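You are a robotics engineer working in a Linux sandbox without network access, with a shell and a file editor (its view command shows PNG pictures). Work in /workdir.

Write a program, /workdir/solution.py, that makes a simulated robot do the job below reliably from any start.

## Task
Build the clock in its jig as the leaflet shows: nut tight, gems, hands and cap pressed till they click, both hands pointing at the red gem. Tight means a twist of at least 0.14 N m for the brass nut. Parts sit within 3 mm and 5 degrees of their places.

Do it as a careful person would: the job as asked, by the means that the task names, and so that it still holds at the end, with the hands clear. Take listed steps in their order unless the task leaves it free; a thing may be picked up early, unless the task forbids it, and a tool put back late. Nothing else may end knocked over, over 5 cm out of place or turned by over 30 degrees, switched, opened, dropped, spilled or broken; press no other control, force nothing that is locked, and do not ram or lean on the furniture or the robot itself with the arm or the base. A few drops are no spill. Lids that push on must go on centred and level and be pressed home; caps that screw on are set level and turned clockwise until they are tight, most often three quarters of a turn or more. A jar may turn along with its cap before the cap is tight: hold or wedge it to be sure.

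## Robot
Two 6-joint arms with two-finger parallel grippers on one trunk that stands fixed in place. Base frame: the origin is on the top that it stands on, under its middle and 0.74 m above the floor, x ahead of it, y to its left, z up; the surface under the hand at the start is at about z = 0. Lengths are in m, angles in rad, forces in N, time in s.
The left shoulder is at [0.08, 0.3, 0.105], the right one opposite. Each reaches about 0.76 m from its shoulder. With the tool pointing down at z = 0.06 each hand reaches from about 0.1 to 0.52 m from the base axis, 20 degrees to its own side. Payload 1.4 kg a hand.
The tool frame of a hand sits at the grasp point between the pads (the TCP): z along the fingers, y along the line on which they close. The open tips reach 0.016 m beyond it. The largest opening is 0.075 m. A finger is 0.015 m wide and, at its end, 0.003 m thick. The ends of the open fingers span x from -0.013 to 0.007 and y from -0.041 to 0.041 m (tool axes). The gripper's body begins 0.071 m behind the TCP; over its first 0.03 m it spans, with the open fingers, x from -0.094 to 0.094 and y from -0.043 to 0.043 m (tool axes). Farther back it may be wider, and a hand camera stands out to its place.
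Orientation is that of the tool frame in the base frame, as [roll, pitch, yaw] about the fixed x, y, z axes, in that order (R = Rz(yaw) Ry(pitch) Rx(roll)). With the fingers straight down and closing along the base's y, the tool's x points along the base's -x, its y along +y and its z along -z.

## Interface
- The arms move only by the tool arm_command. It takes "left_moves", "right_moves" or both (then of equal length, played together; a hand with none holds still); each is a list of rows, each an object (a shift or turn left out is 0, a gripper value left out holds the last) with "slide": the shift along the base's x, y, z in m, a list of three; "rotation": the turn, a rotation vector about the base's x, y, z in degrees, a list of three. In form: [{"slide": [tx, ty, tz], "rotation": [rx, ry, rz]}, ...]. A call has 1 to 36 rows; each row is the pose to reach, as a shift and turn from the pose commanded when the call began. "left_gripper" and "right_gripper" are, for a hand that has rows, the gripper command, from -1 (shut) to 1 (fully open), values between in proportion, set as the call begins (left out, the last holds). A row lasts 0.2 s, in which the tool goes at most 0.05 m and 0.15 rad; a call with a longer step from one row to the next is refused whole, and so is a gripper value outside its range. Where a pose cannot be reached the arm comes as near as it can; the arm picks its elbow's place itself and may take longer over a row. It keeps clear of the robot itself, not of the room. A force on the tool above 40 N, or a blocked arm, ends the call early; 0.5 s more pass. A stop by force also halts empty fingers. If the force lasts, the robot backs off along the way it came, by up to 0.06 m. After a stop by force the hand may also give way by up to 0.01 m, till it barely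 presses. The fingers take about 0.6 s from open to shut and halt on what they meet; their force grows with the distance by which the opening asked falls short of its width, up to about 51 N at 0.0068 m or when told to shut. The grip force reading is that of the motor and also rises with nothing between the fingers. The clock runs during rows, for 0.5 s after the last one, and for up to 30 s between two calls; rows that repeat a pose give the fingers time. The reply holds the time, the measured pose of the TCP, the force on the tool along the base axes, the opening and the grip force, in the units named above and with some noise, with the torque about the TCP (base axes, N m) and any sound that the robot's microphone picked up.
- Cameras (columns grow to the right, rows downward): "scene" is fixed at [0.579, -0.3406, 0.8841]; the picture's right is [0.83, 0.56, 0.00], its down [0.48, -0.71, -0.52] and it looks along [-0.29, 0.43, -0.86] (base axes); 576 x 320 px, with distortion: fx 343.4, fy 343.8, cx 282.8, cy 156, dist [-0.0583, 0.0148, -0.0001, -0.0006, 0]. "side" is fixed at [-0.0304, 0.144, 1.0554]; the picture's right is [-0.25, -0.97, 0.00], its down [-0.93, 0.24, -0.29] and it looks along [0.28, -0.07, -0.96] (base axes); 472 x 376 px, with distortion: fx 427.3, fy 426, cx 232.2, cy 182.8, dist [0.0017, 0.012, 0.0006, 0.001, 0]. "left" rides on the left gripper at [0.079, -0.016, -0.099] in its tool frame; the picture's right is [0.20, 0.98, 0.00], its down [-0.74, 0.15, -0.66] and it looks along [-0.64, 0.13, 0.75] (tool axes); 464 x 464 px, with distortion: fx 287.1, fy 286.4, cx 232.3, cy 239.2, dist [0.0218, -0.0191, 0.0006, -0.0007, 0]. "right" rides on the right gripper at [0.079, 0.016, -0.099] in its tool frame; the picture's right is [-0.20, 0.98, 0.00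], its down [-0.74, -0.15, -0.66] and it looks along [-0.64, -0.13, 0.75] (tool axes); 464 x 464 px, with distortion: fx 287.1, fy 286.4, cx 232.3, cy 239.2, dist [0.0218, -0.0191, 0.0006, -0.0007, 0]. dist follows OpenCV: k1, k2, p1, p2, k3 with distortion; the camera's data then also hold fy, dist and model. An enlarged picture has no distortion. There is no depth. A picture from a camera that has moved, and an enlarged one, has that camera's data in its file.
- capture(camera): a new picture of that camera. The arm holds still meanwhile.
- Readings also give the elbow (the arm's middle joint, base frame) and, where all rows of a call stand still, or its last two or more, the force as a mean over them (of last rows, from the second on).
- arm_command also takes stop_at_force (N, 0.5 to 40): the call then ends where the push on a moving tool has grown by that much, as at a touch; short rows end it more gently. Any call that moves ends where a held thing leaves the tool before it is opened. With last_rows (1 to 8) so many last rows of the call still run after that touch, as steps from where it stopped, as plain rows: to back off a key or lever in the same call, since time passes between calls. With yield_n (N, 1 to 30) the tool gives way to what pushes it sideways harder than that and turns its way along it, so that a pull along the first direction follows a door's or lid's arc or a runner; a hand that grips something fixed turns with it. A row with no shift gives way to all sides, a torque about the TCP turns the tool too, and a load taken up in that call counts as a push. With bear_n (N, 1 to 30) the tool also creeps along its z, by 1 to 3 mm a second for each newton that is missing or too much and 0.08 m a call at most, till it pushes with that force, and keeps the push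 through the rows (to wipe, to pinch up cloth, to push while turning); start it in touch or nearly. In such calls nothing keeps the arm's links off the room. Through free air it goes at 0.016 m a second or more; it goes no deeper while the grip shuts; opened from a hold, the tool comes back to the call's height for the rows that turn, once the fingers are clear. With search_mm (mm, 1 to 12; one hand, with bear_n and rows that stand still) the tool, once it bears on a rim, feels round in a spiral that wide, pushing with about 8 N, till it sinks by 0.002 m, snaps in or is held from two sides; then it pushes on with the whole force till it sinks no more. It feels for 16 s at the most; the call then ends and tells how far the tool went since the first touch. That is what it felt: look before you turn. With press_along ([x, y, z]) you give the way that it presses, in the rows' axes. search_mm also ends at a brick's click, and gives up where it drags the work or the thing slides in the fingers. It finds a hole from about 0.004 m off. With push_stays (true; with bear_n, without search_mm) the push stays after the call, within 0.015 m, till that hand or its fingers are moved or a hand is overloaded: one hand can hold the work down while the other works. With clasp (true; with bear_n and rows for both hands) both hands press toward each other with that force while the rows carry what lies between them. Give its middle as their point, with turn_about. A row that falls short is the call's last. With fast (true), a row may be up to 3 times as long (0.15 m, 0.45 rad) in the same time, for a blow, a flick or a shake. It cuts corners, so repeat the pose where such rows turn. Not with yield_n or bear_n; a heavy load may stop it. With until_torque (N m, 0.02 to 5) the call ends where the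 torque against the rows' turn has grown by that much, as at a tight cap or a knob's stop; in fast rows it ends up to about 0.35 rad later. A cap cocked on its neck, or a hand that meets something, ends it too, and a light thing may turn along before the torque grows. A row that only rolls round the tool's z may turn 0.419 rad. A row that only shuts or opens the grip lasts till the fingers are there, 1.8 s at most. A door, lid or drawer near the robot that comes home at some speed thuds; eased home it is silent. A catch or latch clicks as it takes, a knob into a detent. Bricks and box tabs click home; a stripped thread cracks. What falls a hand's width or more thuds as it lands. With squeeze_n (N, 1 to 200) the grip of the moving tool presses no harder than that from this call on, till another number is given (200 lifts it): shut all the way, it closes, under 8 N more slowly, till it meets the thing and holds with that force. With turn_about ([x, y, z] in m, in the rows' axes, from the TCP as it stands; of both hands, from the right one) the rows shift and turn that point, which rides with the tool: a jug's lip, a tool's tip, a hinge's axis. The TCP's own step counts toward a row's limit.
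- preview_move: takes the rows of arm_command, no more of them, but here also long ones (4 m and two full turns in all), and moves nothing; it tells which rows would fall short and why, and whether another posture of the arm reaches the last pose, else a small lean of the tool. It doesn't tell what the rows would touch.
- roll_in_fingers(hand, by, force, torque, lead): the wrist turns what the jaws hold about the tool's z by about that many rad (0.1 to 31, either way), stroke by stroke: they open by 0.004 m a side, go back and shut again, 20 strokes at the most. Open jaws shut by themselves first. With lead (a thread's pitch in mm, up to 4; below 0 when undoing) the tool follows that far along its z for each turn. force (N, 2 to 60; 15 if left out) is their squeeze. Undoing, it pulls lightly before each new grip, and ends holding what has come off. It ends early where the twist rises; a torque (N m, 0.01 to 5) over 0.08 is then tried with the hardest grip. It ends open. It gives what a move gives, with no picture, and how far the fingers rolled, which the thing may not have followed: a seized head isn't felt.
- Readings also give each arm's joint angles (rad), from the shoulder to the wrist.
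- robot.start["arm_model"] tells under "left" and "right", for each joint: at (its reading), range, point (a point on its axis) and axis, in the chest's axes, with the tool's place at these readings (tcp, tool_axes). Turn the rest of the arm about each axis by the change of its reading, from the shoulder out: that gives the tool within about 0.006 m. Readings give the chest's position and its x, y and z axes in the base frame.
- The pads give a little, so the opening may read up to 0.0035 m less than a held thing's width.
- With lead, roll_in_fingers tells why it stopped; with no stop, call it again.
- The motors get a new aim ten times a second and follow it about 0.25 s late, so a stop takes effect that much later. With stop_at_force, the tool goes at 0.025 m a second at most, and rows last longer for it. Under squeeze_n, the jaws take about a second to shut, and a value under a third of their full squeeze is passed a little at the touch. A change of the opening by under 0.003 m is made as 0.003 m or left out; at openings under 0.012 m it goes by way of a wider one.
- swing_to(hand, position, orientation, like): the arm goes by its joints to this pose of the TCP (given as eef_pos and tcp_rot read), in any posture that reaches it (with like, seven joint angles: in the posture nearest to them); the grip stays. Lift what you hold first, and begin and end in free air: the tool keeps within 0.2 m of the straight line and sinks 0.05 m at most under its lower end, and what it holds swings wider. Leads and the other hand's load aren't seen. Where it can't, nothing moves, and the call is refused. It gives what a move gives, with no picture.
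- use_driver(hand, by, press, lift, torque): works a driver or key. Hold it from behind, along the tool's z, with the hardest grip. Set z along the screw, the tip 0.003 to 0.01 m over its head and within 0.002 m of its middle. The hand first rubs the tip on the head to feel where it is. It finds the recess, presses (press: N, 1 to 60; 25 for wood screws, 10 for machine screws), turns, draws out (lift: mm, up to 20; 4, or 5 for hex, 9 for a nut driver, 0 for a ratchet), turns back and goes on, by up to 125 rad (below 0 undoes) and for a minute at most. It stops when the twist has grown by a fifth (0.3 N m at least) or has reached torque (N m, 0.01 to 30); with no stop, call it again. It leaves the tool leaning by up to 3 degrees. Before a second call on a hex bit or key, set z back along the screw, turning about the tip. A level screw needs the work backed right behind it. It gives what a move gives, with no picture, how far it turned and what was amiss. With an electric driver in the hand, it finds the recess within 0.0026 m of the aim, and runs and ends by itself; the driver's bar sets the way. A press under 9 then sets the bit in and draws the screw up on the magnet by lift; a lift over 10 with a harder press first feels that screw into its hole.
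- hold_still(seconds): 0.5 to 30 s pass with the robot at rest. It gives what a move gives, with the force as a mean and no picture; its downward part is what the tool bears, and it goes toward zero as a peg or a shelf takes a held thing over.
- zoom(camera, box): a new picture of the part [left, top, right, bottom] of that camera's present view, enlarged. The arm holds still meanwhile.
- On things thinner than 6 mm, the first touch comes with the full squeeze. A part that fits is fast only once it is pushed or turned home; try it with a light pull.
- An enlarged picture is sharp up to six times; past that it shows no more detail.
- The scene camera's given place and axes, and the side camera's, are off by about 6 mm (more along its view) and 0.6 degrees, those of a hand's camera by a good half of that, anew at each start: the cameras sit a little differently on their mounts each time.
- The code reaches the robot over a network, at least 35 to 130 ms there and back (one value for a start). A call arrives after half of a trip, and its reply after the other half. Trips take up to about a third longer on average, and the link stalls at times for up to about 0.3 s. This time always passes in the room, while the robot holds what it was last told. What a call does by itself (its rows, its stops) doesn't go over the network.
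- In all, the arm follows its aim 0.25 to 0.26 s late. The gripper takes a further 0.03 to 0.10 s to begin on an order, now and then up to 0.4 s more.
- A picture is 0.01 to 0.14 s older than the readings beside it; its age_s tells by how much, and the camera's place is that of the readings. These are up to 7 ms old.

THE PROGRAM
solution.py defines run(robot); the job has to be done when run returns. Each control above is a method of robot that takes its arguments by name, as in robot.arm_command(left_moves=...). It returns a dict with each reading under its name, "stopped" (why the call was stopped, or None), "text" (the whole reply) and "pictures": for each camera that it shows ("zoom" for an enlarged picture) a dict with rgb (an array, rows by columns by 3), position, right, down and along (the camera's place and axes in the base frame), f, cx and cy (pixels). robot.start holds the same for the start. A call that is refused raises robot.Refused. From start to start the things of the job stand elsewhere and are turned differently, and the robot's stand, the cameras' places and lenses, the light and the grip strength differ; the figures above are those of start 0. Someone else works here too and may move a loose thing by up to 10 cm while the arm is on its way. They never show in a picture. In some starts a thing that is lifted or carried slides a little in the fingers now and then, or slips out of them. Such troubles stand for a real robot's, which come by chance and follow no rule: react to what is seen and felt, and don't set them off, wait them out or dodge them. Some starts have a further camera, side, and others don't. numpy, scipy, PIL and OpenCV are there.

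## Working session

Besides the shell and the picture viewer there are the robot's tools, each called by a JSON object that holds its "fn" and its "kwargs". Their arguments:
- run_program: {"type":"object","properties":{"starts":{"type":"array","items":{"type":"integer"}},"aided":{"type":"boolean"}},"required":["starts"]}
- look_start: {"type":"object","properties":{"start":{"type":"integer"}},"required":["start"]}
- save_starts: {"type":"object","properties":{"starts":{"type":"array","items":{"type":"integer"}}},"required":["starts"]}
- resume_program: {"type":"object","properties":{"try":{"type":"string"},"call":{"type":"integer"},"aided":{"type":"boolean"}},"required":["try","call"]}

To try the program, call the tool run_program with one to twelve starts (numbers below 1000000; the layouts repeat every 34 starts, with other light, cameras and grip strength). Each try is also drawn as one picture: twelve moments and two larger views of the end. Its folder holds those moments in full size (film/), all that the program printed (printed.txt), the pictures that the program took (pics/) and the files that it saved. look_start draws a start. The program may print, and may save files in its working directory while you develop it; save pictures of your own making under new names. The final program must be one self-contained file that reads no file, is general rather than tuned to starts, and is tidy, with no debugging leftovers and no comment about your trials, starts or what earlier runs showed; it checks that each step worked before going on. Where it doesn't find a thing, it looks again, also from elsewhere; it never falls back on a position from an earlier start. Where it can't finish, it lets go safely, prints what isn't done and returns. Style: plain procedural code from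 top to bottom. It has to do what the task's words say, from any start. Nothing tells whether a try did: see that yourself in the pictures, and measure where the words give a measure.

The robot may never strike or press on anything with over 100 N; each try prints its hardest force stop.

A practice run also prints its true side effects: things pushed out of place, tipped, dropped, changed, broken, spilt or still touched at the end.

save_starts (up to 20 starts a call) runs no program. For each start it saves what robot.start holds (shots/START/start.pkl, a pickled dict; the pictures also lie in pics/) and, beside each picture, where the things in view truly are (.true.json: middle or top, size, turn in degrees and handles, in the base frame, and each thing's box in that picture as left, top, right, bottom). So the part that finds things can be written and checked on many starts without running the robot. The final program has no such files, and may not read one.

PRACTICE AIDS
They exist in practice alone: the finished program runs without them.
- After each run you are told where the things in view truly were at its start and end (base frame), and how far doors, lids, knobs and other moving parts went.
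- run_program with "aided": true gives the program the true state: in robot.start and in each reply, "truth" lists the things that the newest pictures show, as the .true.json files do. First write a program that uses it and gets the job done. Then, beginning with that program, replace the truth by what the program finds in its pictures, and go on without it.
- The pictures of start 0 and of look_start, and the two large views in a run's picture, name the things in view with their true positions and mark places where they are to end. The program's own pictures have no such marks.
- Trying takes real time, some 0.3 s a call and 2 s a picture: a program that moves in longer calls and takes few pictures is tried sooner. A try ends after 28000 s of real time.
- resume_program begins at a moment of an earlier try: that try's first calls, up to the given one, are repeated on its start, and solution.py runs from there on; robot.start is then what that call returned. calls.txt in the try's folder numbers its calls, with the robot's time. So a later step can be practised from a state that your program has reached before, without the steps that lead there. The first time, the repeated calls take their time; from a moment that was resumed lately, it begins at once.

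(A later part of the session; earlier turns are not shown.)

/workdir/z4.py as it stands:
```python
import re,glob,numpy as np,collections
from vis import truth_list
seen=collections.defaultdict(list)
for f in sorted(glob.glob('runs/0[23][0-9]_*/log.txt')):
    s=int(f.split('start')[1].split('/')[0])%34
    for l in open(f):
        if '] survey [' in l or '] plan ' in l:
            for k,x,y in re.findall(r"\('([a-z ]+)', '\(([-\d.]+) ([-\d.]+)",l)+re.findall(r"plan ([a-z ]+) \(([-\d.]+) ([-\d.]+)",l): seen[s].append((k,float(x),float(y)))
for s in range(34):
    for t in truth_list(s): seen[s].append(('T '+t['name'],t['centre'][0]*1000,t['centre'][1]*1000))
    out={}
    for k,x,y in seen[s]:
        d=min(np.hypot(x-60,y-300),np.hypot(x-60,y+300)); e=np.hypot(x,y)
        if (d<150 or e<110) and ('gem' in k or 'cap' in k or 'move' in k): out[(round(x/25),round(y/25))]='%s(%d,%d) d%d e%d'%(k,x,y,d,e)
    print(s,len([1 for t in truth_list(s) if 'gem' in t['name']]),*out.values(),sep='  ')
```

```bash
cd /workdir && cat src/35_table.py src/40_survey.py src/45_small.py
```

```text
# ---------------------------------------------------------------- what lies on the table, as a map of heights

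MAP_CORNER, MAP_CELLS = np.array([-0.2, -0.9]), (1100, 1800)
POSTS = [(-32, 81), (-32, 31), (-32, -19), (-32, -69), (28, 86), (28, -14)]
ROBOT_FEET = [lathe(None, (52, 0), (52, 30)), lathe(None, (35, 0), (35, 400)), prism(None, oblong(-190, -15, -90, 90), 0, 400),
              *[piece for y in (300, -300) for piece in (prism(None, oblong(20, 100, y - 102, y + 102), 0, 5), lathe(None, (48, 0), (48, 400), at=(60, y)))]]
# What stands with a thing without being part of its shape. The leaflet leans behind the jig, the lantern kit stands to its right.
AROUND = {
    "base": [prism(None, oblong(-12, 12, -117, 117), 0, 3), *[lathe(None, (5, 3), (5, 6), at=(0, y)) for y in (-107, 107)],
             *[prism(None, oblong(195 + 0.3 * z, 400, -190, 290), 0, z + 10) for z in range(0, 300, 10)],
             prism(None, oblong(-80, 400, -900, -437), 0, 18), prism(None, oblong(-70, 400, -900, -451), 0, 135), prism(None, oblong(110, 400, -900, -451), 0, 175)],
    "board": [lathe(None, (6, 8), (6, 18), at=at) for at in POSTS],
}

things = []


def all_of(kind):
    return [thing for thing in things if thing.kind == kind]


def loose(*kinds):
    return [thing for thing in things if thing.kind in kinds and not thing.fixed]


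def all_but(thing):
    return [rest for rest in things if rest is not thing]


def the(kind):
    if not all_of(kind):
        raise Trouble(f"the {kind} was not found")
    return all_of(kind)[0]


def note(kind, T):
    things.append(Record(kind=kind, T=T, fixed=False, laid=0))
    return things[-1]


def forget(thing):
    things[:] = all_but(thing)


def cells(points):
    return np.clip(np.round((np.asarray(points)[..., :2] - MAP_CORNER) / MM), 0, np.array(MAP_CELLS) - 1).astype(np.int32)


def height_map(among, widen=0.0):
    """The greatest height over each square mm, with every outline widened."""
    bodies = [piece.points for piece in ROBOT_FEET] + [
        placed(thing.T, piece.points) for thing in among for piece in SHAPES[thing.kind] + AROUND.get(thing.kind, []) if piece.planes is not None]
    heights = np.zeros(MAP_CELLS, np.float32)
    for points in sorted(bodies, key=lambda points: points[:, 2].max()):
        outline = cv2.convexHull(cells(points)[:, ::-1].copy())
        cv2.fillConvexPoly(heights, outline, points[:, 2].max())
        if widen:
            cv2.polylines(heights, [outline], True, points[:, 2].max(), int(2 * widen / MM))
    return heights


def height_at(heights, points):
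    at = cells(points)
    return heights[at[..., 0], at[..., 1]]


def hidden(heights, eye, points):
    """Which of the points have something in front of them."""
    lines = points + np.arange(0.008, 0.13, 0.004)[:, None, None] * unit(eye - points)
    return np.any(lines[..., 2] < height_at(heights, lines), axis=0)


# ---------------------------------------------------------------- finding the large things

# Colour by which it is first spotted, height of that colour, height of its foot, turns to try in degrees, least quality of a fit.
LARGE = {
    "dial": ("yellow", 0.034, PEDESTAL_TOP, range(0, 30, 6), 0.3),
    "base": ("oak", BASE_TOP, 0.0, range(-18, 19, 6), 0.4),
    "tray": ("pine", TRAY_TOP, 0.0, range(-90, 90, 9), 0.5),
    "board": ("pine", BOARD_TOP, 0.0, range(-45, 46, 6), 0.5),
}
ROUGH, LEVEL = [6 * DEG] * 3 + [0.03] * 3, [1 * DEG, 1 * DEG, 6 * DEG, 0.01, 0.01, 4 * MM]


def learn_colour_cast(views):
    """Takes the grey of the table as white."""
    pixels = np.concatenate([view.raw[:len(view.raw) // (3 if view.gripper else 1):3, ::3].reshape(-1, 3) for view in views])
    pixels = pixels[pixels.max(1) > np.percentile(pixels.max(1), 30)] + 1
    grey = np.median(pixels[np.ptp(pixels, axis=1) < 0.25 * pixels.max(1)], axis=0)
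    for _ in range(2):
        grey = np.median(pixels[np.ptp(np.log(pixels / grey), axis=1) < 0.1], axis=0)
    table_colour[views[0].camera] = grey.astype(np.float32)


def patches(view, colour, z, least, most, sureness=0.6):
    """The middles of the patches of this colour that show between least and most square mm if they lie at height z."""
    mask = (likeness(view.rgb, colour, (25, 25)) > sureness) * open_pixels(view)
    _, _, stats, middles = cv2.connectedComponentsWithStats(mask)
    keep = np.nonzero(stats[1:, 4] > 3)[0] + 1
    points = on_plane(view, middles[keep], z) if len(keep) else []
    return [p for p, count in zip(points, stats[keep, 4]) if least < count * (pixel_size(view, p) / MM) ** 2 < most
            and -0.03 < p[0] < 0.6 and np.linalg.norm(p - view.eye) < (0.65 if view.gripper else 1.5)]


def share_in_sight(view, shape, T):
    return np.mean(in_sight(view, outline_of(view, shape, T, 100)[0]))


def twelve_o_clock(view, T):
    """The dial's pose with x toward its white triangle, or None where that doesn't show."""
    turns = [T @ level((0, 0, 0), hour * np.pi / 6) for hour in range(12)]
    spots = np.array([placed(t, [[56 * MM, 0, 4 * MM]])[0] for t in turns])
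    white = sample(view, project(view, spots)[None])[0].min(1) * in_sight(view, spots)
    best, second = np.argsort(-white)[:2]
    return turns[best] if white[best] > max(0.7, 1.7 * white[second]) else None


def fit_large(view, kind, starts, slack, reach):
    found = max((fit([view], SHAPES[kind], T, slack, reach) for T in starts), key=lambda f: f.quality)
    return found if found.quality > LARGE[kind][4] and share_in_sight(view, SHAPES[kind], found.T) > 0.55 else None


def refind(view, kind, T, slack, reach):
    """Looks for the thing within reach of T."""
    if (T[:3, 3] - view.eye) @ view.T[:3, 2] < 0.05 or share_in_sight(view, SHAPES[kind], T) < 0.45:
        return None
    if reach < 10 * MM:
        return fit_large(view, kind, [T], slack, reach)
    starts = [T @ level([0, 0, z * slack[5]], a * DEG) for z in (-0.7, 0, 0.7) for a in (-7, 0, 7)]
    ranked = match(view, SHAPES[kind], starts, grid([reach, reach, 0], reach / 6), reach / 6)
    return fit_large(view, kind, [T for _, T in ranked[:3]], slack, reach / 2.5)


def spot_large(view, kind, slack, taken):
    """Looks for the thing anywhere in the view where the map of heights is not taken."""
    colour, top, foot, turns, _ = LARGE[kind]
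    results = []
    for seed in patches(view, colour, top, 900, 50000):
        if height_at(taken, seed) == 0:
            starts = [level([*seed[:2], foot], a * DEG) for a in turns]
            score, best = match(view, SHAPES[kind], starts, grid([0.07, 0.07, 0], 0.01), 0.01, 80)[0]
            results.append(score > 0.15 and height_at(taken, best[:3, 3]) == 0 and refind(view, kind, best, slack, 0.03))
    found = max(filter(None, results), key=lambda f: f.quality, default=None)
    if found and kind == "dial":
        T = twelve_o_clock(view, found.T)
        found = None if T is None else fit_large(view, kind, [T], slack, 2 * MM)
    return found


def flat_at(T, z):
    return level([*T[:2, 3], z], yaw_of(T))


def find_large(views, kind, slack):
    """Notes the thing where most of the views show it."""
    taken = height_map(things)
    sightings = [(view, found) for view in views if (found := spot_large(view, kind, slack, taken))]
    groups = [[(view, other) for view, other in sightings if np.linalg.norm((found.T - other.T)[:2, 3]) < 2 * slack[3]
               and abs(wrap(yaw_of(found.T) - yaw_of(other.T))) < 15 * DEG] for _, found in sightings]
    if groups:
        group = max(groups, key=lambda group: sum(found.quality ** 3 for _, found in group))
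        thing = note(kind, flat_at(max(group, key=lambda entry: entry[1].quality)[1].T, LARGE[kind][2]))
        for view, found in group:
            add_fix(view, thing, found)
        calibrate()


def take_bearings(views, reaches):
    """Calibrates the arms on the large things in these views."""
    for reach in reaches:
        fixes.clear()
        for view in map(refreshed, views):
            for thing in things:
                slack = [2 * DEG] * 3 + [0.01] * 3 if reach < 10 * MM else [4 * DEG] * 3 + [0.02] * 3
                found = thing.kind in LARGE and refind(view, thing.kind, thing.T, slack, reach)
                if found:
                    add_fix(view, thing, found)
        calibrate()
    for view in views:
        refreshed(view)


# ---------------------------------------------------------------- finding the small parts

GEMS = ("red gem", "blue gem", "green gem", "pink gem", "gem")  # the last is one whose colour does not show
TUMBLING = GEMS + ("cap",)
POINTED = ("movement", "hour hand", "minute hand")
# The tilts in degrees at which the parts may rest.
SMALL = {**dict.fromkeys(POINTED + ("rubber washer", "steel washer", "nut"), [0]), **dict.fromkeys(GEMS, [0, 31, 90, 118, 134, 180]),
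         "cap": [0, 90, 125, 180]}
# The colours by which parts are first spotted, with the least and most square mm of it and the kinds that it may be.
SEEDS = {"label": (150, 1000, ["movement"]), "rubber": (200, 700, ["rubber washer"]), "steel": (100, 500, ["steel washer"]),
         "black": (150, 900, ["hour hand"]), "pale": (150, 900, ["minute hand"]), "purple": (12, 200, ["cap"]),
         **{kind.split()[0]: (12, 300, [kind]) for kind in GEMS[:4]}, "brass": (50, 700, ["nut", "cap", "gem"])}

false_sightings = []


def waist(kind):
    """The middle of the band by which the part is gripped, in its own frame."""
    return UP * {"movement": 25, "rubber washer": 2, "steel washer": 1}.get(kind, 4) * MM


def centre(thing):
    return placed(thing.T, waist(thing.kind))


def floor_map():
    return height_map([thing for thing in things if thing.kind not in SMALL])


def waist_height(kind, rotation, floor, point):
    """How high the waist of the part is when it rests on the floor near the point."""
    in_hole = kind in GEMS and rotation[2, 2] > 0.97 and floor > BOARD_TOP + MM and any(
        np.linalg.norm((placed(tray.T, np.array(TRAY_HOLES) * MM) - point)[:, :2], axis=1).min() < 0.015 for tray in all_of("tray"))
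    return floor + rotation[2] @ waist(kind) - (0 if in_hole else np.min(corners_of(kind) @ rotation[2]))


def by_waist(kind, rotation, point):
    return pose(rotation, point - rotation @ waist(kind))


def floors_behind(view, kind, point, floors):
    """The heights of the floors on which the part may rest if it lies on the line of sight to the point."""
    def under(point, reach=5 * MM):
        return height_at(floors, point + grid([reach, reach, 0], 5 * MM))

    if kind not in TUMBLING:
        return [np.median(under(point)) if kind == "movement" else under(point).max()]
    if kind == "cap" and abs(height_at(floors, on_plane(view, project(view, point), POST_TOP + 5 * MM)[0]) - POST_TOP) < MM:
        return [POST_TOP]
    met = [floor for floor in np.unique(under(point, 0.03))
           if abs(floor + 7 * MM - point[2]) < 0.026 and floor in under(on_plane(view, project(view, point), floor + 7 * MM))]
    return met or [np.median(under(point))]


def ways_to_rest(view, kind, point, floors, like=None):
    """The poses in which the part may lie on the line of sight to the point; for a clock hand, turned about like that pose."""
    turns = [turn(UP * yaw * DEG) @ turn([0, tilt * DEG, 0]) for tilt in SMALL[kind]
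             for yaw in range(0, 360, 8 if kind in POINTED else 20 if tilt % 180 else 360)]
    if like is not None and "hand" in kind:
        turns = [R for R in turns if abs(wrap(yaw_of(R) - yaw_of(like))) < 20 * DEG]
    return [by_waist(kind, R, on_plane(view, project(view, point), waist_height(kind, R, floor, point))[0])
            for floor in floors_behind(view, kind, point, floors) for R in turns]


def overlay(view, kind, starts, reach):
    """Slides a drawing of each start over the picture. For each: the share of it that its colours fill, and the pose there."""
    middle, span = placed(starts[0], waist(kind)), np.linalg.norm(corners_of(kind) - waist(kind), axis=1).max()
    size = pixel_size(view, middle)
    grain = max(min(span / 26, 1 * MM), reach / 60)
    zoom = size / grain
    half, slide = int(1.3 * span / size * zoom) + 4, int(reach / size * zoom) + 1
    offsets = np.arange(-half - slide, half + slide + 1) / zoom
    pixels = (project(view, middle) + np.stack(np.meshgrid(offsets, offsets), -1)).astype(np.float32)
    rgb = cv2.remap(cv2.GaussianBlur(view.rgb, (0, 0), 0.4 / min(zoom, 1)), pixels, None, cv2.INTER_LINEAR, borderMode=cv2.BORDER_REPLICATE)
    counts = cv2.remap(open_pixels(view), pixels, None, cv2.INTER_NEAREST)
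    colours = sorted({piece.colour for piece in SHAPES[kind]} - {None})
    if counts.any():
        rgb[counts == 0] = np.median(rgb[counts > 0], axis=0)
    window = 2 * [int(0.022 / grain)]
    likes = [likeness(rgb, colour, window) for colour in colours]
    glare = np.clip(rgb.min(-1) - 2, -1, 0)
    if kind in TUMBLING:
        glare = 1.5 * likeness(rgb, "pale", window) * np.clip(4 * rgb.mean(-1) - 4.4, 0, 1) - 1
    votes = [np.clip(4 * (like - min(np.percentile(like * counts, 72 if reach and kind in TUMBLING else 50), 0.5)) - 1, glare, 1) * counts for like in likes]
    results = []
    for T in starts:
        drawing, anchor = np.zeros((2 * half + 1, 2 * half + 1), np.uint8), placed(T, waist(kind))
        from_above = (view.eye - anchor) @ T[:3, 2] > 0
        for piece in SHAPES[kind] if from_above else [piece for piece in SHAPES[kind][::-1] if piece.planes is not None]:
            corners = ((project(view, placed(T, piece.points)) - project(view, anchor)) * zoom * 0.97 + half) * 16
            cv2.fillConvexPoly(drawing, cv2.convexHull(corners.astype(np.int32)), (colours + [None]).index(piece.colour) + 1, cv2.LINE_8, 4)
        total = 0
        for i, vote in enumerate(votes):
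            region = (drawing == i + 1).astype(np.float32)
            ring = cv2.dilate(region, np.ones((5, 5), np.uint8)) - region
            total = total + cv2.matchTemplate(vote, region, cv2.TM_CCORR) - cv2.matchTemplate(np.maximum(vote, 0), ring, cv2.TM_CCORR)
        best = np.array(np.unravel_index(total.argmax(), total.shape)[::-1])
        results.append((total.max(), np.sum((drawing > 0) & (drawing <= len(colours))), shifted(T, view.T[:3, :2] @ (best - slide) * size / zoom)))
    area = np.mean([area for _, area, _ in results])
    return sorted(((total / area, T) for total, _, T in results), key=lambda entry: -entry[0])


def trace(view, kind, starts, reach):
    """Slides the outline of a clock hand over the picture's sharp edges, turning it a little. Gives what overlay gives."""
    turned = [T @ level((0, 0, 0), a * DEG) for T in starts for a in (-2.7, 0, 2.7)]
    return match(view, SHAPES[kind], turned, grid([reach, reach, 0], 0.8 * MM), 0.8 * MM, 100, contrast)


def grounded(view, found, floors):
    """The found pose, slid along the line of sight onto the likeliest floor."""
    point, R = centre(found), found.T[:3, :3]
    doubt = 2 * MM + 10 * pixel_size(view, point)
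    options = []
    for floor in np.unique(height_at(floors, point + grid([0.024, 0.024, 0], 3 * MM))):
        moved = on_plane(view, project(view, point), waist_height(found.kind, R, floor, point))[0]
        over = np.any(height_at(floors, moved + grid([3 * MM, 3 * MM, 0], 3 * MM)) == floor)
        options.append((((moved[2] - point[2]) / doubt) ** 2 + 12 * (not over) - min(floor, 0.05) / (6 * MM), moved))
    return by_waist(found.kind, R, min(options, key=lambda option: option[0])[1])


def fit_small(view, kind, T, slack, reach, axes=np.eye(3), expected=None, size_doubt=0.01, plain=False):
    """Fits the part about its waist; plain: to edges of any colour. The score tells how well its colours fill its outline."""
    offset = pose(None, waist(kind))
    shape = [Record(colour=None if plain else piece.colour, points=piece.points - waist(kind),
                    planes=None if piece.planes is None else piece.planes @ offset) for piece in SHAPES[kind]]
    found = fit([view], shape, T @ offset, slack, reach, axes, 200, None if expected is None else expected @ offset, size_doubt)
    found.T, found.kind = found.T @ inverse(offset), kind
    found.score = overlay(view, kind, [found.T], 0)[0][0]
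    return found


def kind_by_dome(view, T):
    """The kind of the gem at T by the colour of its dome, or "gem" where that is in doubt."""
    dome = np.concatenate([circle(r * MM, z * MM) for r, z in ((7.1, 9.6), (6.2, 11.4), (4.6, 13), (2, 13.4))])
    points = placed(T, dome[~blocked(placed(inverse(T), view.eye), dome, SHAPES["gem"], -0.05 * MM)])
    points = points[in_sight(view, points)]
    rgb = sample(view, project(view, points)[None]) if len(points) else np.ones((1, 1, 3))
    rgb = rgb[likeness(rgb, "jewel") > 0.6]
    if len(rgb) < max(5, 0.3 * len(points)):
        return "gem"
    red, green, blue = np.median(rgb / rgb.max(1, keepdims=True), axis=0)
    if red < max(green, blue):
        return "green gem" if green > blue else "blue gem"
    paleness, doubt = 2 * blue - green - 0.54, 0.11 * np.sin(min(tilt_of(T), np.pi / 2))
    if paleness > doubt or any(thing.fixed for thing in all_of("red gem")):
        return "pink gem"
    return "red gem" if paleness < -doubt else "gem"


def both_ways_round(view, T, floor):
    """The two poses of the movement on the floor in which its label shows as it does at T."""
    label = SHAPES["movement"][1].points.mean(0)
    seen = on_plane(view, project(view, placed(T, label)), floor + label[2])[0]
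    return [level(seen, yaw_of(T) + half) @ pose(None, -label) for half in (0, np.pi)]


def locate(view, kind, starts, reach, floors):
    """The best fit of a resting part that lies within reach of one of these poses, or None. sunk: how far under its floor it seems."""
    sharp = pixel_size(view, starts[0][:3, 3]) < 0.35 * MM
    shiny = sharp and kind in TUMBLING
    ranked = trace(view, kind, starts, reach) if sharp and "hand" in kind else overlay(view, kind, starts, reach)
    if ranked[0][0] < (-0.5 if shiny else 0.12):
        return None
    tilt = 4 * DEG if sharp and kind not in POINTED else 0.5 * DEG
    tries = [(T, tilt, 0.0) for _, T in ranked[:3 if sharp else 1]]
    if kind == "movement":
        tries += [(T, tilt, 0.0) for T in both_ways_round(view, ranked[0][1], starts[0][2, 3])]
    if shiny:
        ranked = overlay(view, kind, ways_to_rest(view, kind, placed(ranked[0][1], waist(kind)), floors), 6 * MM)
        by_tilt_and_floor = {(round(tilt_of(T), 2), round(placed(inverse(view.T) @ T, waist(kind))[2], 3)): T
                             for score, T in ranked[::-1] if score > ranked[0][0] - 0.5}
        tries = [(T, 0.4 * DEG, 0.0) for T in [ranked[1][1], *by_tilt_and_floor.values()]] + [(ranked[0][1], 6 * DEG, 0.15)]
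    fits = [(fit_small(view, kind, T, [free, free, 10 * DEG] + [4 * MM if sharp else 1 * MM] * 3, (2.2 if kind in POINTED else 1.5) * MM,
                       size_doubt=0.005, plain=shiny), handicap) for T, free, handicap in tries]
    found = max(fits, key=lambda entry: entry[0].quality + 0.6 * entry[0].score - entry[1])[0]
    resting = grounded(view, found, floors)
    slack = [0.4 * DEG if shiny else 0.3 * tilt] * 2 + [10 * DEG, 8 * MM, 8 * MM, (2.5 if sharp else 1) * MM]
    found = fit_small(view, kind, found.T if sharp else resting, slack, 1.2 * MM, expected=resting, size_doubt=0.01 if sharp else 0.025, plain=shiny)
    found.sunk = (resting - found.T)[2] @ [*waist(kind), 1]
    if shiny and abs(found.sunk) > 5 * MM:
        found.T, found.sunk, found.quality = resting, 0.0, found.quality - 0.15
    if kind in GEMS:
        found.kind = kind_by_dome(view, found.T)
    if shiny:
        least, fill = 0.68 if centre(found)[2] > BASE_TOP and found.kind not in GEMS[:4] else 0.5, 0.0
    else:
        least, fill = 0.25 if kind in GEMS[:4] + ("cap",) else 0.55 if "hand" in kind and not sharp else 0.45, 0.15
    return found if found.quality > least and found.score > fill and share_in_sight(view, SHAPES[kind], found.T) > (0.5 if sharp else 0.7) else None


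def examine(view, thing, reach, floors):
    """The part that a close view shows within reach of the thing, or None. Gems and the cap may have been taken for each other."""
    kinds = [thing.kind] if thing.kind not in TUMBLING else ["gem"] if all_of("cap") and thing.kind != "cap" else ["gem", "cap"]
    fits = [locate(view, kind, ways_to_rest(view, kind, centre(thing), floors, thing.T), reach, floors) for kind in kinds]
    return max((found for found in fits if found and found.quality > 0.4), key=lambda found: found.quality + 0.5 * found.score, default=None)


def noted_near(view, point, radius):
    """The parts that are noted close to the line of sight to the point."""
    ray = unit(point - view.eye)
    return [thing for thing in things if thing.kind in SMALL and any(
        np.linalg.norm(np.cross(placed(thing.T, piece.points.mean(0)) - view.eye, ray)) < radius for piece in SHAPES[thing.kind])]


def find_small(views, fallen=()):
    """Notes the parts that the views show, going by the clearest sightings first. Only the fallen kinds are sought on the clock."""
    def wanted(kinds):
        return [kind for kind in kinds if kind in GEMS or not all_of(kind)]

    floors = floor_map()
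    seeds = [(colour == "brass", pixel_size(view, seed) / unit(view.eye - seed)[2], view, kinds, seed) for view in views
             for colour, (least, most, kinds) in SEEDS.items() if wanted(kinds)
             for seed in patches(view, colour, 0.016, least, most) if pixel_size(view, seed) < 1.15 * MM]
    for only_brass, _, view, kinds, seed in sorted(seeds, key=lambda entry: entry[:2]):
        highest = 0.05 if set(kinds) & set(fallen) else 0.02
        by_leaflet = only_brass and seed[0] > the("base").T[0, 3] + 0.16
        if by_leaflet or height_at(floors, seed) > highest or noted_near(view, seed, 11 * MM) and kinds != ["movement"]:
            continue
        fits = [locate(view, kind, ways_to_rest(view, kind, seed, floors), 0.036 if kind in POINTED else 0.007, floors) for kind in wanted(kinds)]
        found = max(filter(None, fits), key=lambda found: found.quality + found.score, default=None)
        if found and found.kind == "movement":
            for shaft_taken_for_a_part in noted_near(view, centre(found), 12 * MM):
                forget(shaft_taken_for_a_part)
        if not found or found.T[2, 3] > highest + 0.015 or noted_near(view, centre(found), 9 * MM):
            continue
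        mistaken = sum(np.linalg.norm(centre(found) - place) < 0.012 for place in false_sightings) > 1
        if not mistaken and (found.quality > 0.38 or found.T[2, 3] < 0.035):
            note("gem" if only_brass and found.kind == "cap" else found.kind, shifted(found.T, found.sunk * UP))
```

```bash
cd /workdir && cat src/16_parts.py | head -5; ls src; cat src/16_parts.py; cat mk.sh none.py; cat res.py; cat vis.py
```

```text
def gripper_shape(gap):
    """The two finger tips, the two finger roots and the body, in the tool frame."""
    def section(z, x0, x1, y0, y1):
        return [(x, gap / 2 / MM + y, z) for x in (x0, x1) for y in (y0, y1)]
10_geometry.py
15_shapes.py
16_parts.py
20_arm.py
30_vision.py
35_table.py
37_moving.py
40_survey.py
45_small.py
50_search.py
60_plan.py
70_handle.py
72_install.py
75_dial.py
80_nut.py
90_job.py

def gripper_shape(gap):
    """The two finger tips, the two finger roots and the body, in the tool frame."""
    def section(z, x0, x1, y0, y1):
        return [(x, gap / 2 / MM + y, z) for x in (x0, x1) for y in (y0, y1)]
    knee = section(-11.3, -28, 7, 0.65, 7.7)
    parts = (section(16, -6, 6.5, 0, 3) + knee, knee + section(-58, 7.5, 7.6, 3.9, 27) + section(-35, -53.6, -53, 3.4, 13) + section(-58, -53.6, -53, 3.4, 13))
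    return [solid("black", np.array(part) * [1, side, 1]) for part in parts for side in (1, -1)] + [prism(None, oblong(-94, 8, -72, 72), -100, -56)]


def gem_shape(colour):
    return [lathe("brass", (1.3, -4), (2.5, -2), (2.4, 0)), lathe("brass", (7.4, 0), (8, 0.6), (8, 8)),
            lathe(colour, (7.5, 8), (6.5, 10.7), (4, 13.2))]


def hand_shape(colour, bore, *half_blade):
    return [lathe(colour, (7, 0), (7, 8)), prism(colour, [*half_blade, *[(x, -y) for x, y in half_blade]], 1.3, 3.2), spot(None, bore, 8)]


BASE_TOP, TRAY_TOP, BOARD_TOP, POST_TOP, PEDESTAL_TOP = np.array([40, 12, 8, 18, 30]) * MM
GEM_RING, PEG_RADIUS, DIAL_RADIUS = np.array([76, 50, 95]) * MM
TRAY_HOLES = [(x, y, 12) for x in (-40, 0, 40) for y in (-60, -20, 20, 60)]
HALF_POCKET = [(24.5, 27.5), (8, 27.5), (8, 47.7), (-20, 47.7), (-20, 27.5), (-36.6, 27.5)]

SHAPES = {
    "base": [prism("pine", oblong(-94, 94, -94, 94), 4, 14), prism("oak", oblong(-75, 75, -75, 75, 12), 14, 39.3),
             mark(None, oblong(-75, 75, -75, 75, 12), 40), mark(None, HALF_POCKET + [(x, -y) for x, y in HALF_POCKET[::-1]], 39.5),
             lathe("brass", (2.2, 40), (2.2, 43), (1.2, 44.5), at=(50, 0)),
             *[prism(None, oblong(76, 91.6, -38, 38) @ turn(UP * k * np.pi / 2)[:2, :2], 14, 25) for k in range(4)]],
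    "tray": [prism("pine", oblong(-60, 60, -80, 80, 4), 0, 12), *[spot(None, 2.8, z, (x, y)) for x, y, z in TRAY_HOLES]],
    "board": [prism("pine", oblong(-56, 56, -111, 111), 0, 8)],
    "movement": [prism(None, oblong(-36, 24, -27, 27, 2.6), 0, 16), mark("label", oblong(-32.2, -20, -23.1, 23.1), 16.1),
                 lathe("brass", (4, 16), (4, 33), (3, 34)), lathe("steel", (2.5, 34), (2.5, 41.3), (1.8, 42)), lathe("steel", (1.25, 42), (1.25, 54.5))],
    "dial": [lathe(None, (95, 0), (95, 3.8)), mosaic("white", lambda r, a: r < 87.3, 4), mosaic("navy", lambda r, a: r < 64.4, 4),
             mosaic("yellow", lambda r, a: r < 47 + 10.5 * np.abs(np.sin(6 * a)) ** 1.5, 4),
             mosaic("orange", lambda r, a: r < 29.75 + 11.25 * np.abs(np.cos(6 * a)) ** 0.7, 4), mosaic("brown", lambda r, a: r < 19.4, 4)],
    "rubber washer": [lathe("rubber", (12, 0), (12, 4)), spot(None, 4.6, 4)],
    "steel washer": [lathe(None, (11.1, 0), (11.1, 1.8)), spot("steel", 11.1, 2), spot(None, 4.85, 2)],
    "nut": [lathe("brass", (10.3, 0), (10.9, 0.6), (10.9, 7.4), (10.3, 8)), spot(None, 4.85, 8)],
    "hour hand": hand_shape("black", 3.4, (6, 2.6), (27.7, 5.7), (42.5, 0.1)),
    "minute hand": hand_shape("pale", 1.3, (6, 2.6), (41, 4), (62.5, 0.1)),
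    "cap": [lathe("brass", (6.4, 0), (6.4, 8)), spot(None, 6.4, 8), lathe("purple", (5.8, 8), (5, 10.2), (3.1, 12.3))],
    **{colour + " gem": gem_shape(colour) for colour in ("red", "blue", "green", "pink")},
    "gem": gem_shape("jewel"),
    "pedestal": [lathe(None, (46, 0), (46, 30))],
}
#!/bin/bash
# mk.sh [experiment]: concatenates the sources into solution.py
cd /workdir
if [ -n "$1" ]; then cat src/*.py dev.py "$@" > solution.py; else cat src/*.py > solution.py; fi
python3 -m py_compile solution.py
LIMIT=4600
# res.py run:call [run:call ...] -> blob.py with the checkpoints, keyed by clock
from vis import *
import zlib,base64
out={}
for a in sys.argv[1:]:
    run,n=a.split(':'); n=int(n); R=state(run,n)
    for c in R.calls[:n]:
        if isinstance(c[2],dict): take_readings(c[2])
    clock=[c[2]['clock'] for c in R.calls[:n] if isinstance(c[2],dict) and 'clock' in c[2]][-1]
    out[clock]=pickle.loads(pickle.dumps({k:globals()[k] for k in ('things','arm_error','mount_error','mount_given','table_colour','opening','lenses','reading','read_pose','trim','holding','fallen','NAME')}))
    print(a,'-> call',len(open(R.dir+'/calls.txt').readlines())-len(R.calls)+n,clock,[(t.kind,t.fixed) for t in things if t.fixed])
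open('blob.py','w').write('BLOB=%r\n'%base64.b64encode(zlib.compress(pickle.dumps(out))))
# offline helpers: from vis import *
import glob,pickle,sys,time
exec(''.join(open(f).read() for f in sorted(glob.glob('/workdir/src/*.py'))))
from mont import mont
np.set_printoptions(precision=2,suppress=True,linewidth=170)
def begin(start):
    take_readings(start)
    for h in HANDS:
        if h in start['pictures']:
            mount_given[h]=inverse(read_pose[h])@camera_pose(start['pictures'][h]); f=view_of(h,start['pictures'][h]); lenses[h]=Record(K=f.K,dist=f.dist,size=np.array(f.rgb.shape[1::-1]))
def draw(view,items,scale=1,crop=None,flip=True):
    im=cv2.resize(view.raw[:,:,::-1].astype(np.uint8),None,fx=scale,fy=scale,interpolation=cv2.INTER_CUBIC); allp=[]
    for shape,T in items:
        P,N,C=outline_of(view,shape,T,600); P=P[in_sight(view,P)]
        uv=(project(view,P)+.5)*scale-.5; allp.append(uv)
        for u in uv: cv2.circle(im,tuple(np.round(u*16).astype(int)),8,(0,255,0),-1,cv2.LINE_AA,4)
    if crop and allp and len(np.concatenate(allp)):
        a=np.concatenate(allp); c=(a.min(0)+a.max(0))/2; r=int(np.ptp(a,axis=0).max()/2*1.25+8)
        im=cv2.resize(cv2.getRectSubPix(im,(2*r,2*r),tuple(map(float,c))),(crop,crop),interpolation=cv2.INTER_AREA)
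    return im[::-1,::-1].copy() if flip else im
def text(im,s):
    cv2.putText(im,str(s),(3,13),0,.45,(0,0,0),3); cv2.putText(im,str(s),(3,13),0,.45,(0,255,255),1); return im
NAME={}
def log(*a): pass
def dm(d): return 'r%s s%s'%(np.round(d[:3]/DEG,1).tolist(),np.round(d[3:]/MM,1).tolist())
def where(T): return '(%.1f %.1f %.1f y%.1f t%.1f)'%(*T[:3,3]/MM,yaw_of(T)/DEG,tilt_of(T)/DEG)
from replay import Replay
def state(run,n=None):
    """loads the last checkpoint at or before call n; returns the Replay"""
    R=Replay(run); begin(R.start); fs=sorted((int(f.split('_')[-1][:-4]),f) for f in glob.glob(R.dir+'/state_*.pkl'))
    fs=[f for k,f in fs if n is None or k<=n]
    if fs:
        for k,v in pickle.load(open(fs[-1],'rb')).items():
            g=globals().get(k,{})
            if isinstance(g,list): g[:]=v
            else: g.update(v)
    return R
def view_at(R,n):
    for c in R.calls[max(n-12,0):n]:
        if isinstance(c[2],dict): take_readings(c[2])
    r=R.reply(n)
    return view_of(R.calls[n-1][1]['camera'],list(r['pictures'].values())[0])
def pictures_of(R): return [i+1 for i in sorted(R.pic)]
import json
def truth_list(s): return list({(t['name'],tuple(t['centre'])):t for f in glob.glob(f'/workdir/shots/{int(s)%34}/pics/*.true.json') for t in json.load(open(f))['things']}.values())
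def truth(s): return {t['name']:t for t in truth_list(s)}
```

```bash
cd /workdir && python3 z4.py 2>&1 | tail -20; cat lg.sh; cat p1.py; cat cov.py; ./lg.sh 035_start49 1151 1290 170 | head -40
```

```text
14  8  green gem(91,-17) d283 e93  T clock movement(135,194) d129 e236  blue gem(80,49) d251 e94
15  8  T blue gem(163,241) d118 e290  T pink gem(143,289) d83 e322
16  8  T green gem(87,-4) d297 e87
17  8  green gem(180,244) d132 e304  T pink gem(121,183) d131 e219
18  8  green gem(108,0) d303 e108
19  8  movement(130,205) d117 e243  T clock movement(146,217) d119 e261
20  8
21  8
22  8  T clock movement(127,166) d149 e209
23  8  blue gem(60,64) d235 e88  T blue gem(73,59) d241 e93
24  8  T blue gem(96,-8) d294 e96
25  8
26  8
27  8  movement(169,206) d143 e266  red gem(107,-5) d297 e107
28  8
29  8  T blue gem(67,166) d134 e179
30  8  T pink gem(109,200) d111 e227
31  8  T pink gem(93,26) d275 e96  T clock movement(195,360) d147 e409
32  9  T pink gem(202,265) d146 e333
33  8
#!/bin/bash
# lg.sh run from to [width]: log lines between two call numbers
awk -v a=$2 -v b=$3 '{n=substr($1,2)+0; if(n>=a&&n<=b) print}' runs/$1/log.txt | grep -v "{.stops so far.: .[^{]*N.}$" | sed "s/; the commanded pose is now the measured one//g; s/, 'stopped in row [0-9]* ([a-z]* hand)': '[^']*'//; s/'press_along': \[0, 0, -1\]//; s/, /,/g" | cut -c1-${4:-170}
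# p1.py run kind [n]: why is there no plan
from vis import *
import collections
def why(thing):
    room=room_around(all_but(thing)); kind,T=thing.kind,thing.T
    if kind not in POINTED: T = pose(turn(UP * np.arctan2(T[1, 2], T[0, 2])) @ turn([0, tilt_of(T), 0]), T[:3, 3])
    C=collections.Counter()
    for az in (-15,-5,5,15,165,180,195) if 'hand' in kind else range(0,360,15):
        for lean in range(-180,180,5):
            R=T[:3,:3]@hand_turn(az*DEG,lean*DEG)
            if R[2,2]<-np.cos(41*DEG) and abs(R[2,1])<0.2:
                G=T@grasp(kind,az*DEG,lean*DEG,1*MM); ends,rest=gripper_points(open_gap(kind,6))
                for h in HANDS:
                    if strain(h,G,HOVER,.06)<np.inf: C[h,bool(clearance(room.fine,placed(G,ends))>.3*MM),bool(clearance(room.wide,placed(G,rest))>4*MM)]+=1
    print(kind,where(thing.T),'axis az',round(np.arctan2(T[1,2],T[0,2])/DEG),'(hand,ends,rest)',dict(C))
if __name__=='__main__':
    run,kind=sys.argv[1],sys.argv[2]; R=state(run,int(sys.argv[3]) if len(sys.argv)>3 else None)
    for t in things: t.laid=getattr(t,'laid',0)
    print([(t.kind,where(t.T)) for t in things if t.kind in ('base','board') or 'hand' in t.kind])
    for t in loose(kind): why(t)
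# offline planner coverage: cov.py [layouts]  (true places, ideal arm)
from vis import *
import itertools
NAMES={'clock movement':'movement','brass nut':'nut','centre cap':'cap'}
import vis; vis.is_allowed=lambda hand,T: np.linalg.norm(from_foot(T))>.16
def chain(thing):
    out=[]
    for i in range(6):
        p=plan(thing,step_for(thing.kind if thing.kind!='gem' else 'red gem'))
        if p is None: return out+['NONE'],9
        if p.direct: return out+['%s%.1f'%(p.hand[0],p.total)],p.total
        w=way_to_lay(p.hand,thing.kind,p.inside,free_spots(thing),room_around(all_but(thing)),.02); T=w.T@p.inside; thing.laid+=1
        if thing.kind=='gem': thing.kind='red gem'
        rest=min(SMALL[thing.kind],key=lambda a:abs(a*DEG-tilt_of(T)))
        out.append('%s%s%.1f>%d%s'%(p.hand[0],'R'*p.rough,p.cost,round(tilt_of(T)/DEG),'T' if placed(T,waist(thing.kind))[2]<.0125 and thing.kind in TUMBLING else ''))
        if rest==0: T=by_waist(thing.kind,turn_onto(T[:3,2],UP)@T[:3,:3],placed(T,waist(thing.kind)))
        thing.T=T
    return out+['LOOP'],9
runs={int(d.split('start')[1])%34:d[5:] for d in sorted(glob.glob('runs/03[1-9]_*')) if glob.glob(d+'/state_*.pkl')}
for s in map(int,sys.argv[1:]) if sys.argv[1:] else sorted(runs):
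    t0=time.time(); first=min(int(f.split('_')[-1][:-4]) for f in glob.glob(f'runs/{runs[s]}/state_*.pkl')); R=state(runs[s],first)
    for h in HANDS: read_pose[h]=shifted(forward(np.array([(90 if h=='left' else -90)*DEG,.15,1.45,1.35,0,0])),ARM_BASE[h]); trim[h]=0
    for t in things: t.laid=0
    for t in truth_list(s):
        k=NAMES.get(t['name'],t['name'])
        if k in SMALL and (not all_of(k) or k in GEMS and min(np.linalg.norm(centre(x)[:2]-t['centre'][:2]) for x in things if x.kind in GEMS)>.03):
            Rm=turn(UP*t['yaw']*DEG)@turn([0,t.get('tilt',0)*DEG,0]); p=np.array(t['centre']); fl=max(t['foot_top_z'][0],0)
            note(k,by_waist(k,Rm,np.r_[p[:2],waist_height(k,Rm,fl,p)]))
    res=[]
    for item in JOB:
        if item=='dial': the('dial').T=the('base').T@level(BASE_TOP*UP); continue
        c=loose(item) or (item in GEMS and loose('gem'))
        if not c: res.append(item[:5]+':missing'); continue
        t=c[0]; w=where(t.T); steps,total=chain(t)
        if len(steps)>1 or total>1.5: res.append('%s@%s:%s'%(item[:5],','.join(str(int(v)) for v in map(float,[x.strip('()yt') for x in w.split()[:2]+w.split()[-1:]])),' '.join(steps)))
        t.T=step_for(item).host.T@step_for(item).seats[0]; t.kind=item; t.fixed=True
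    print(s,'%ds'%(time.time()-t0),' | '.join(res),flush=True)
[1151 3232s] lies pink gem (0.5 0.4 1.8 y0.6 t1.1) 0.72 0.89
[1151 3232s] placed True
[1151 3232s] CHECKPOINT pink gem
[1162 3235s]   > preview_move {} {'every row is in reach': ''}
[1162 3235s] plan pink gem (153.4 289.5 4.0 y-3.4 t0.2) left (154.6 296.4 22.9 y-98.9 t145.1) lean -35.0 direct False rough False 2.14 gap 31.0
[1164 3239s]   > arm_command {} {'stops so far': '1,the hardest at 43 N','left hand out of rea': "4: the arm would meet the robot's body; short by 0.005 m and 0.07 rad)"}
[1165 3240s]   > arm_command {} {'stops so far': '1,the hardest at 43 N','left hand out of rea': ": the arm would meet the robot's body; short by 0.008 m and 0.105 rad)"}
[1166 3241s]   > arm_command {} {'stops so far': '1,the hardest at 43 N','left hand out of rea': ": the arm would meet the robot's body; short by 0.008 m and 0.105 rad)"}
[1167 3241s]   > arm_command {} {'stops so far': '1,the hardest at 43 N','left hand out of rea': ": the arm would meet the robot's body; short by 0.007 m and 0.105 rad)"}
[1167 3241s] TROUBLE pink gem the left hand does not get to its aim
[1187 3252s]   > preview_move {} {'every row is in reach': ''}
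[1188 3252s] plan pink gem (153.4 289.5 4.0 y-3.4 t0.2) left (155.2 296.3 19.9 y-105.0 t145.0) lean -35.0 direct False rough True 3.37 gap 33.0
[1192 3257s] inspect left pink gem (151.8 291.1 4.3 y1.1 t2.3) q 0.76 s 0.87 moved [-1.5,1.5,0.3] sunk -0.3
[1193 3258s] things 24
[1277 3306s] plan pink gem (151.8 291.1 4.0 y1.1 t2.3) right (152.8 284.0 23.0 y-87.6 t143.4) lean 35.0 direct False rough False 2.35 gap 31.0
[1279 3308s]   > arm_command {} {'stops so far': '1,the hardest at 43 N','left hand out of rea': "3: the arm would meet the robot's body; short by 0.005 m and 0.07 rad)"}
[1279 3308s] TROUBLE pink gem the left hand does not get to its aim
```

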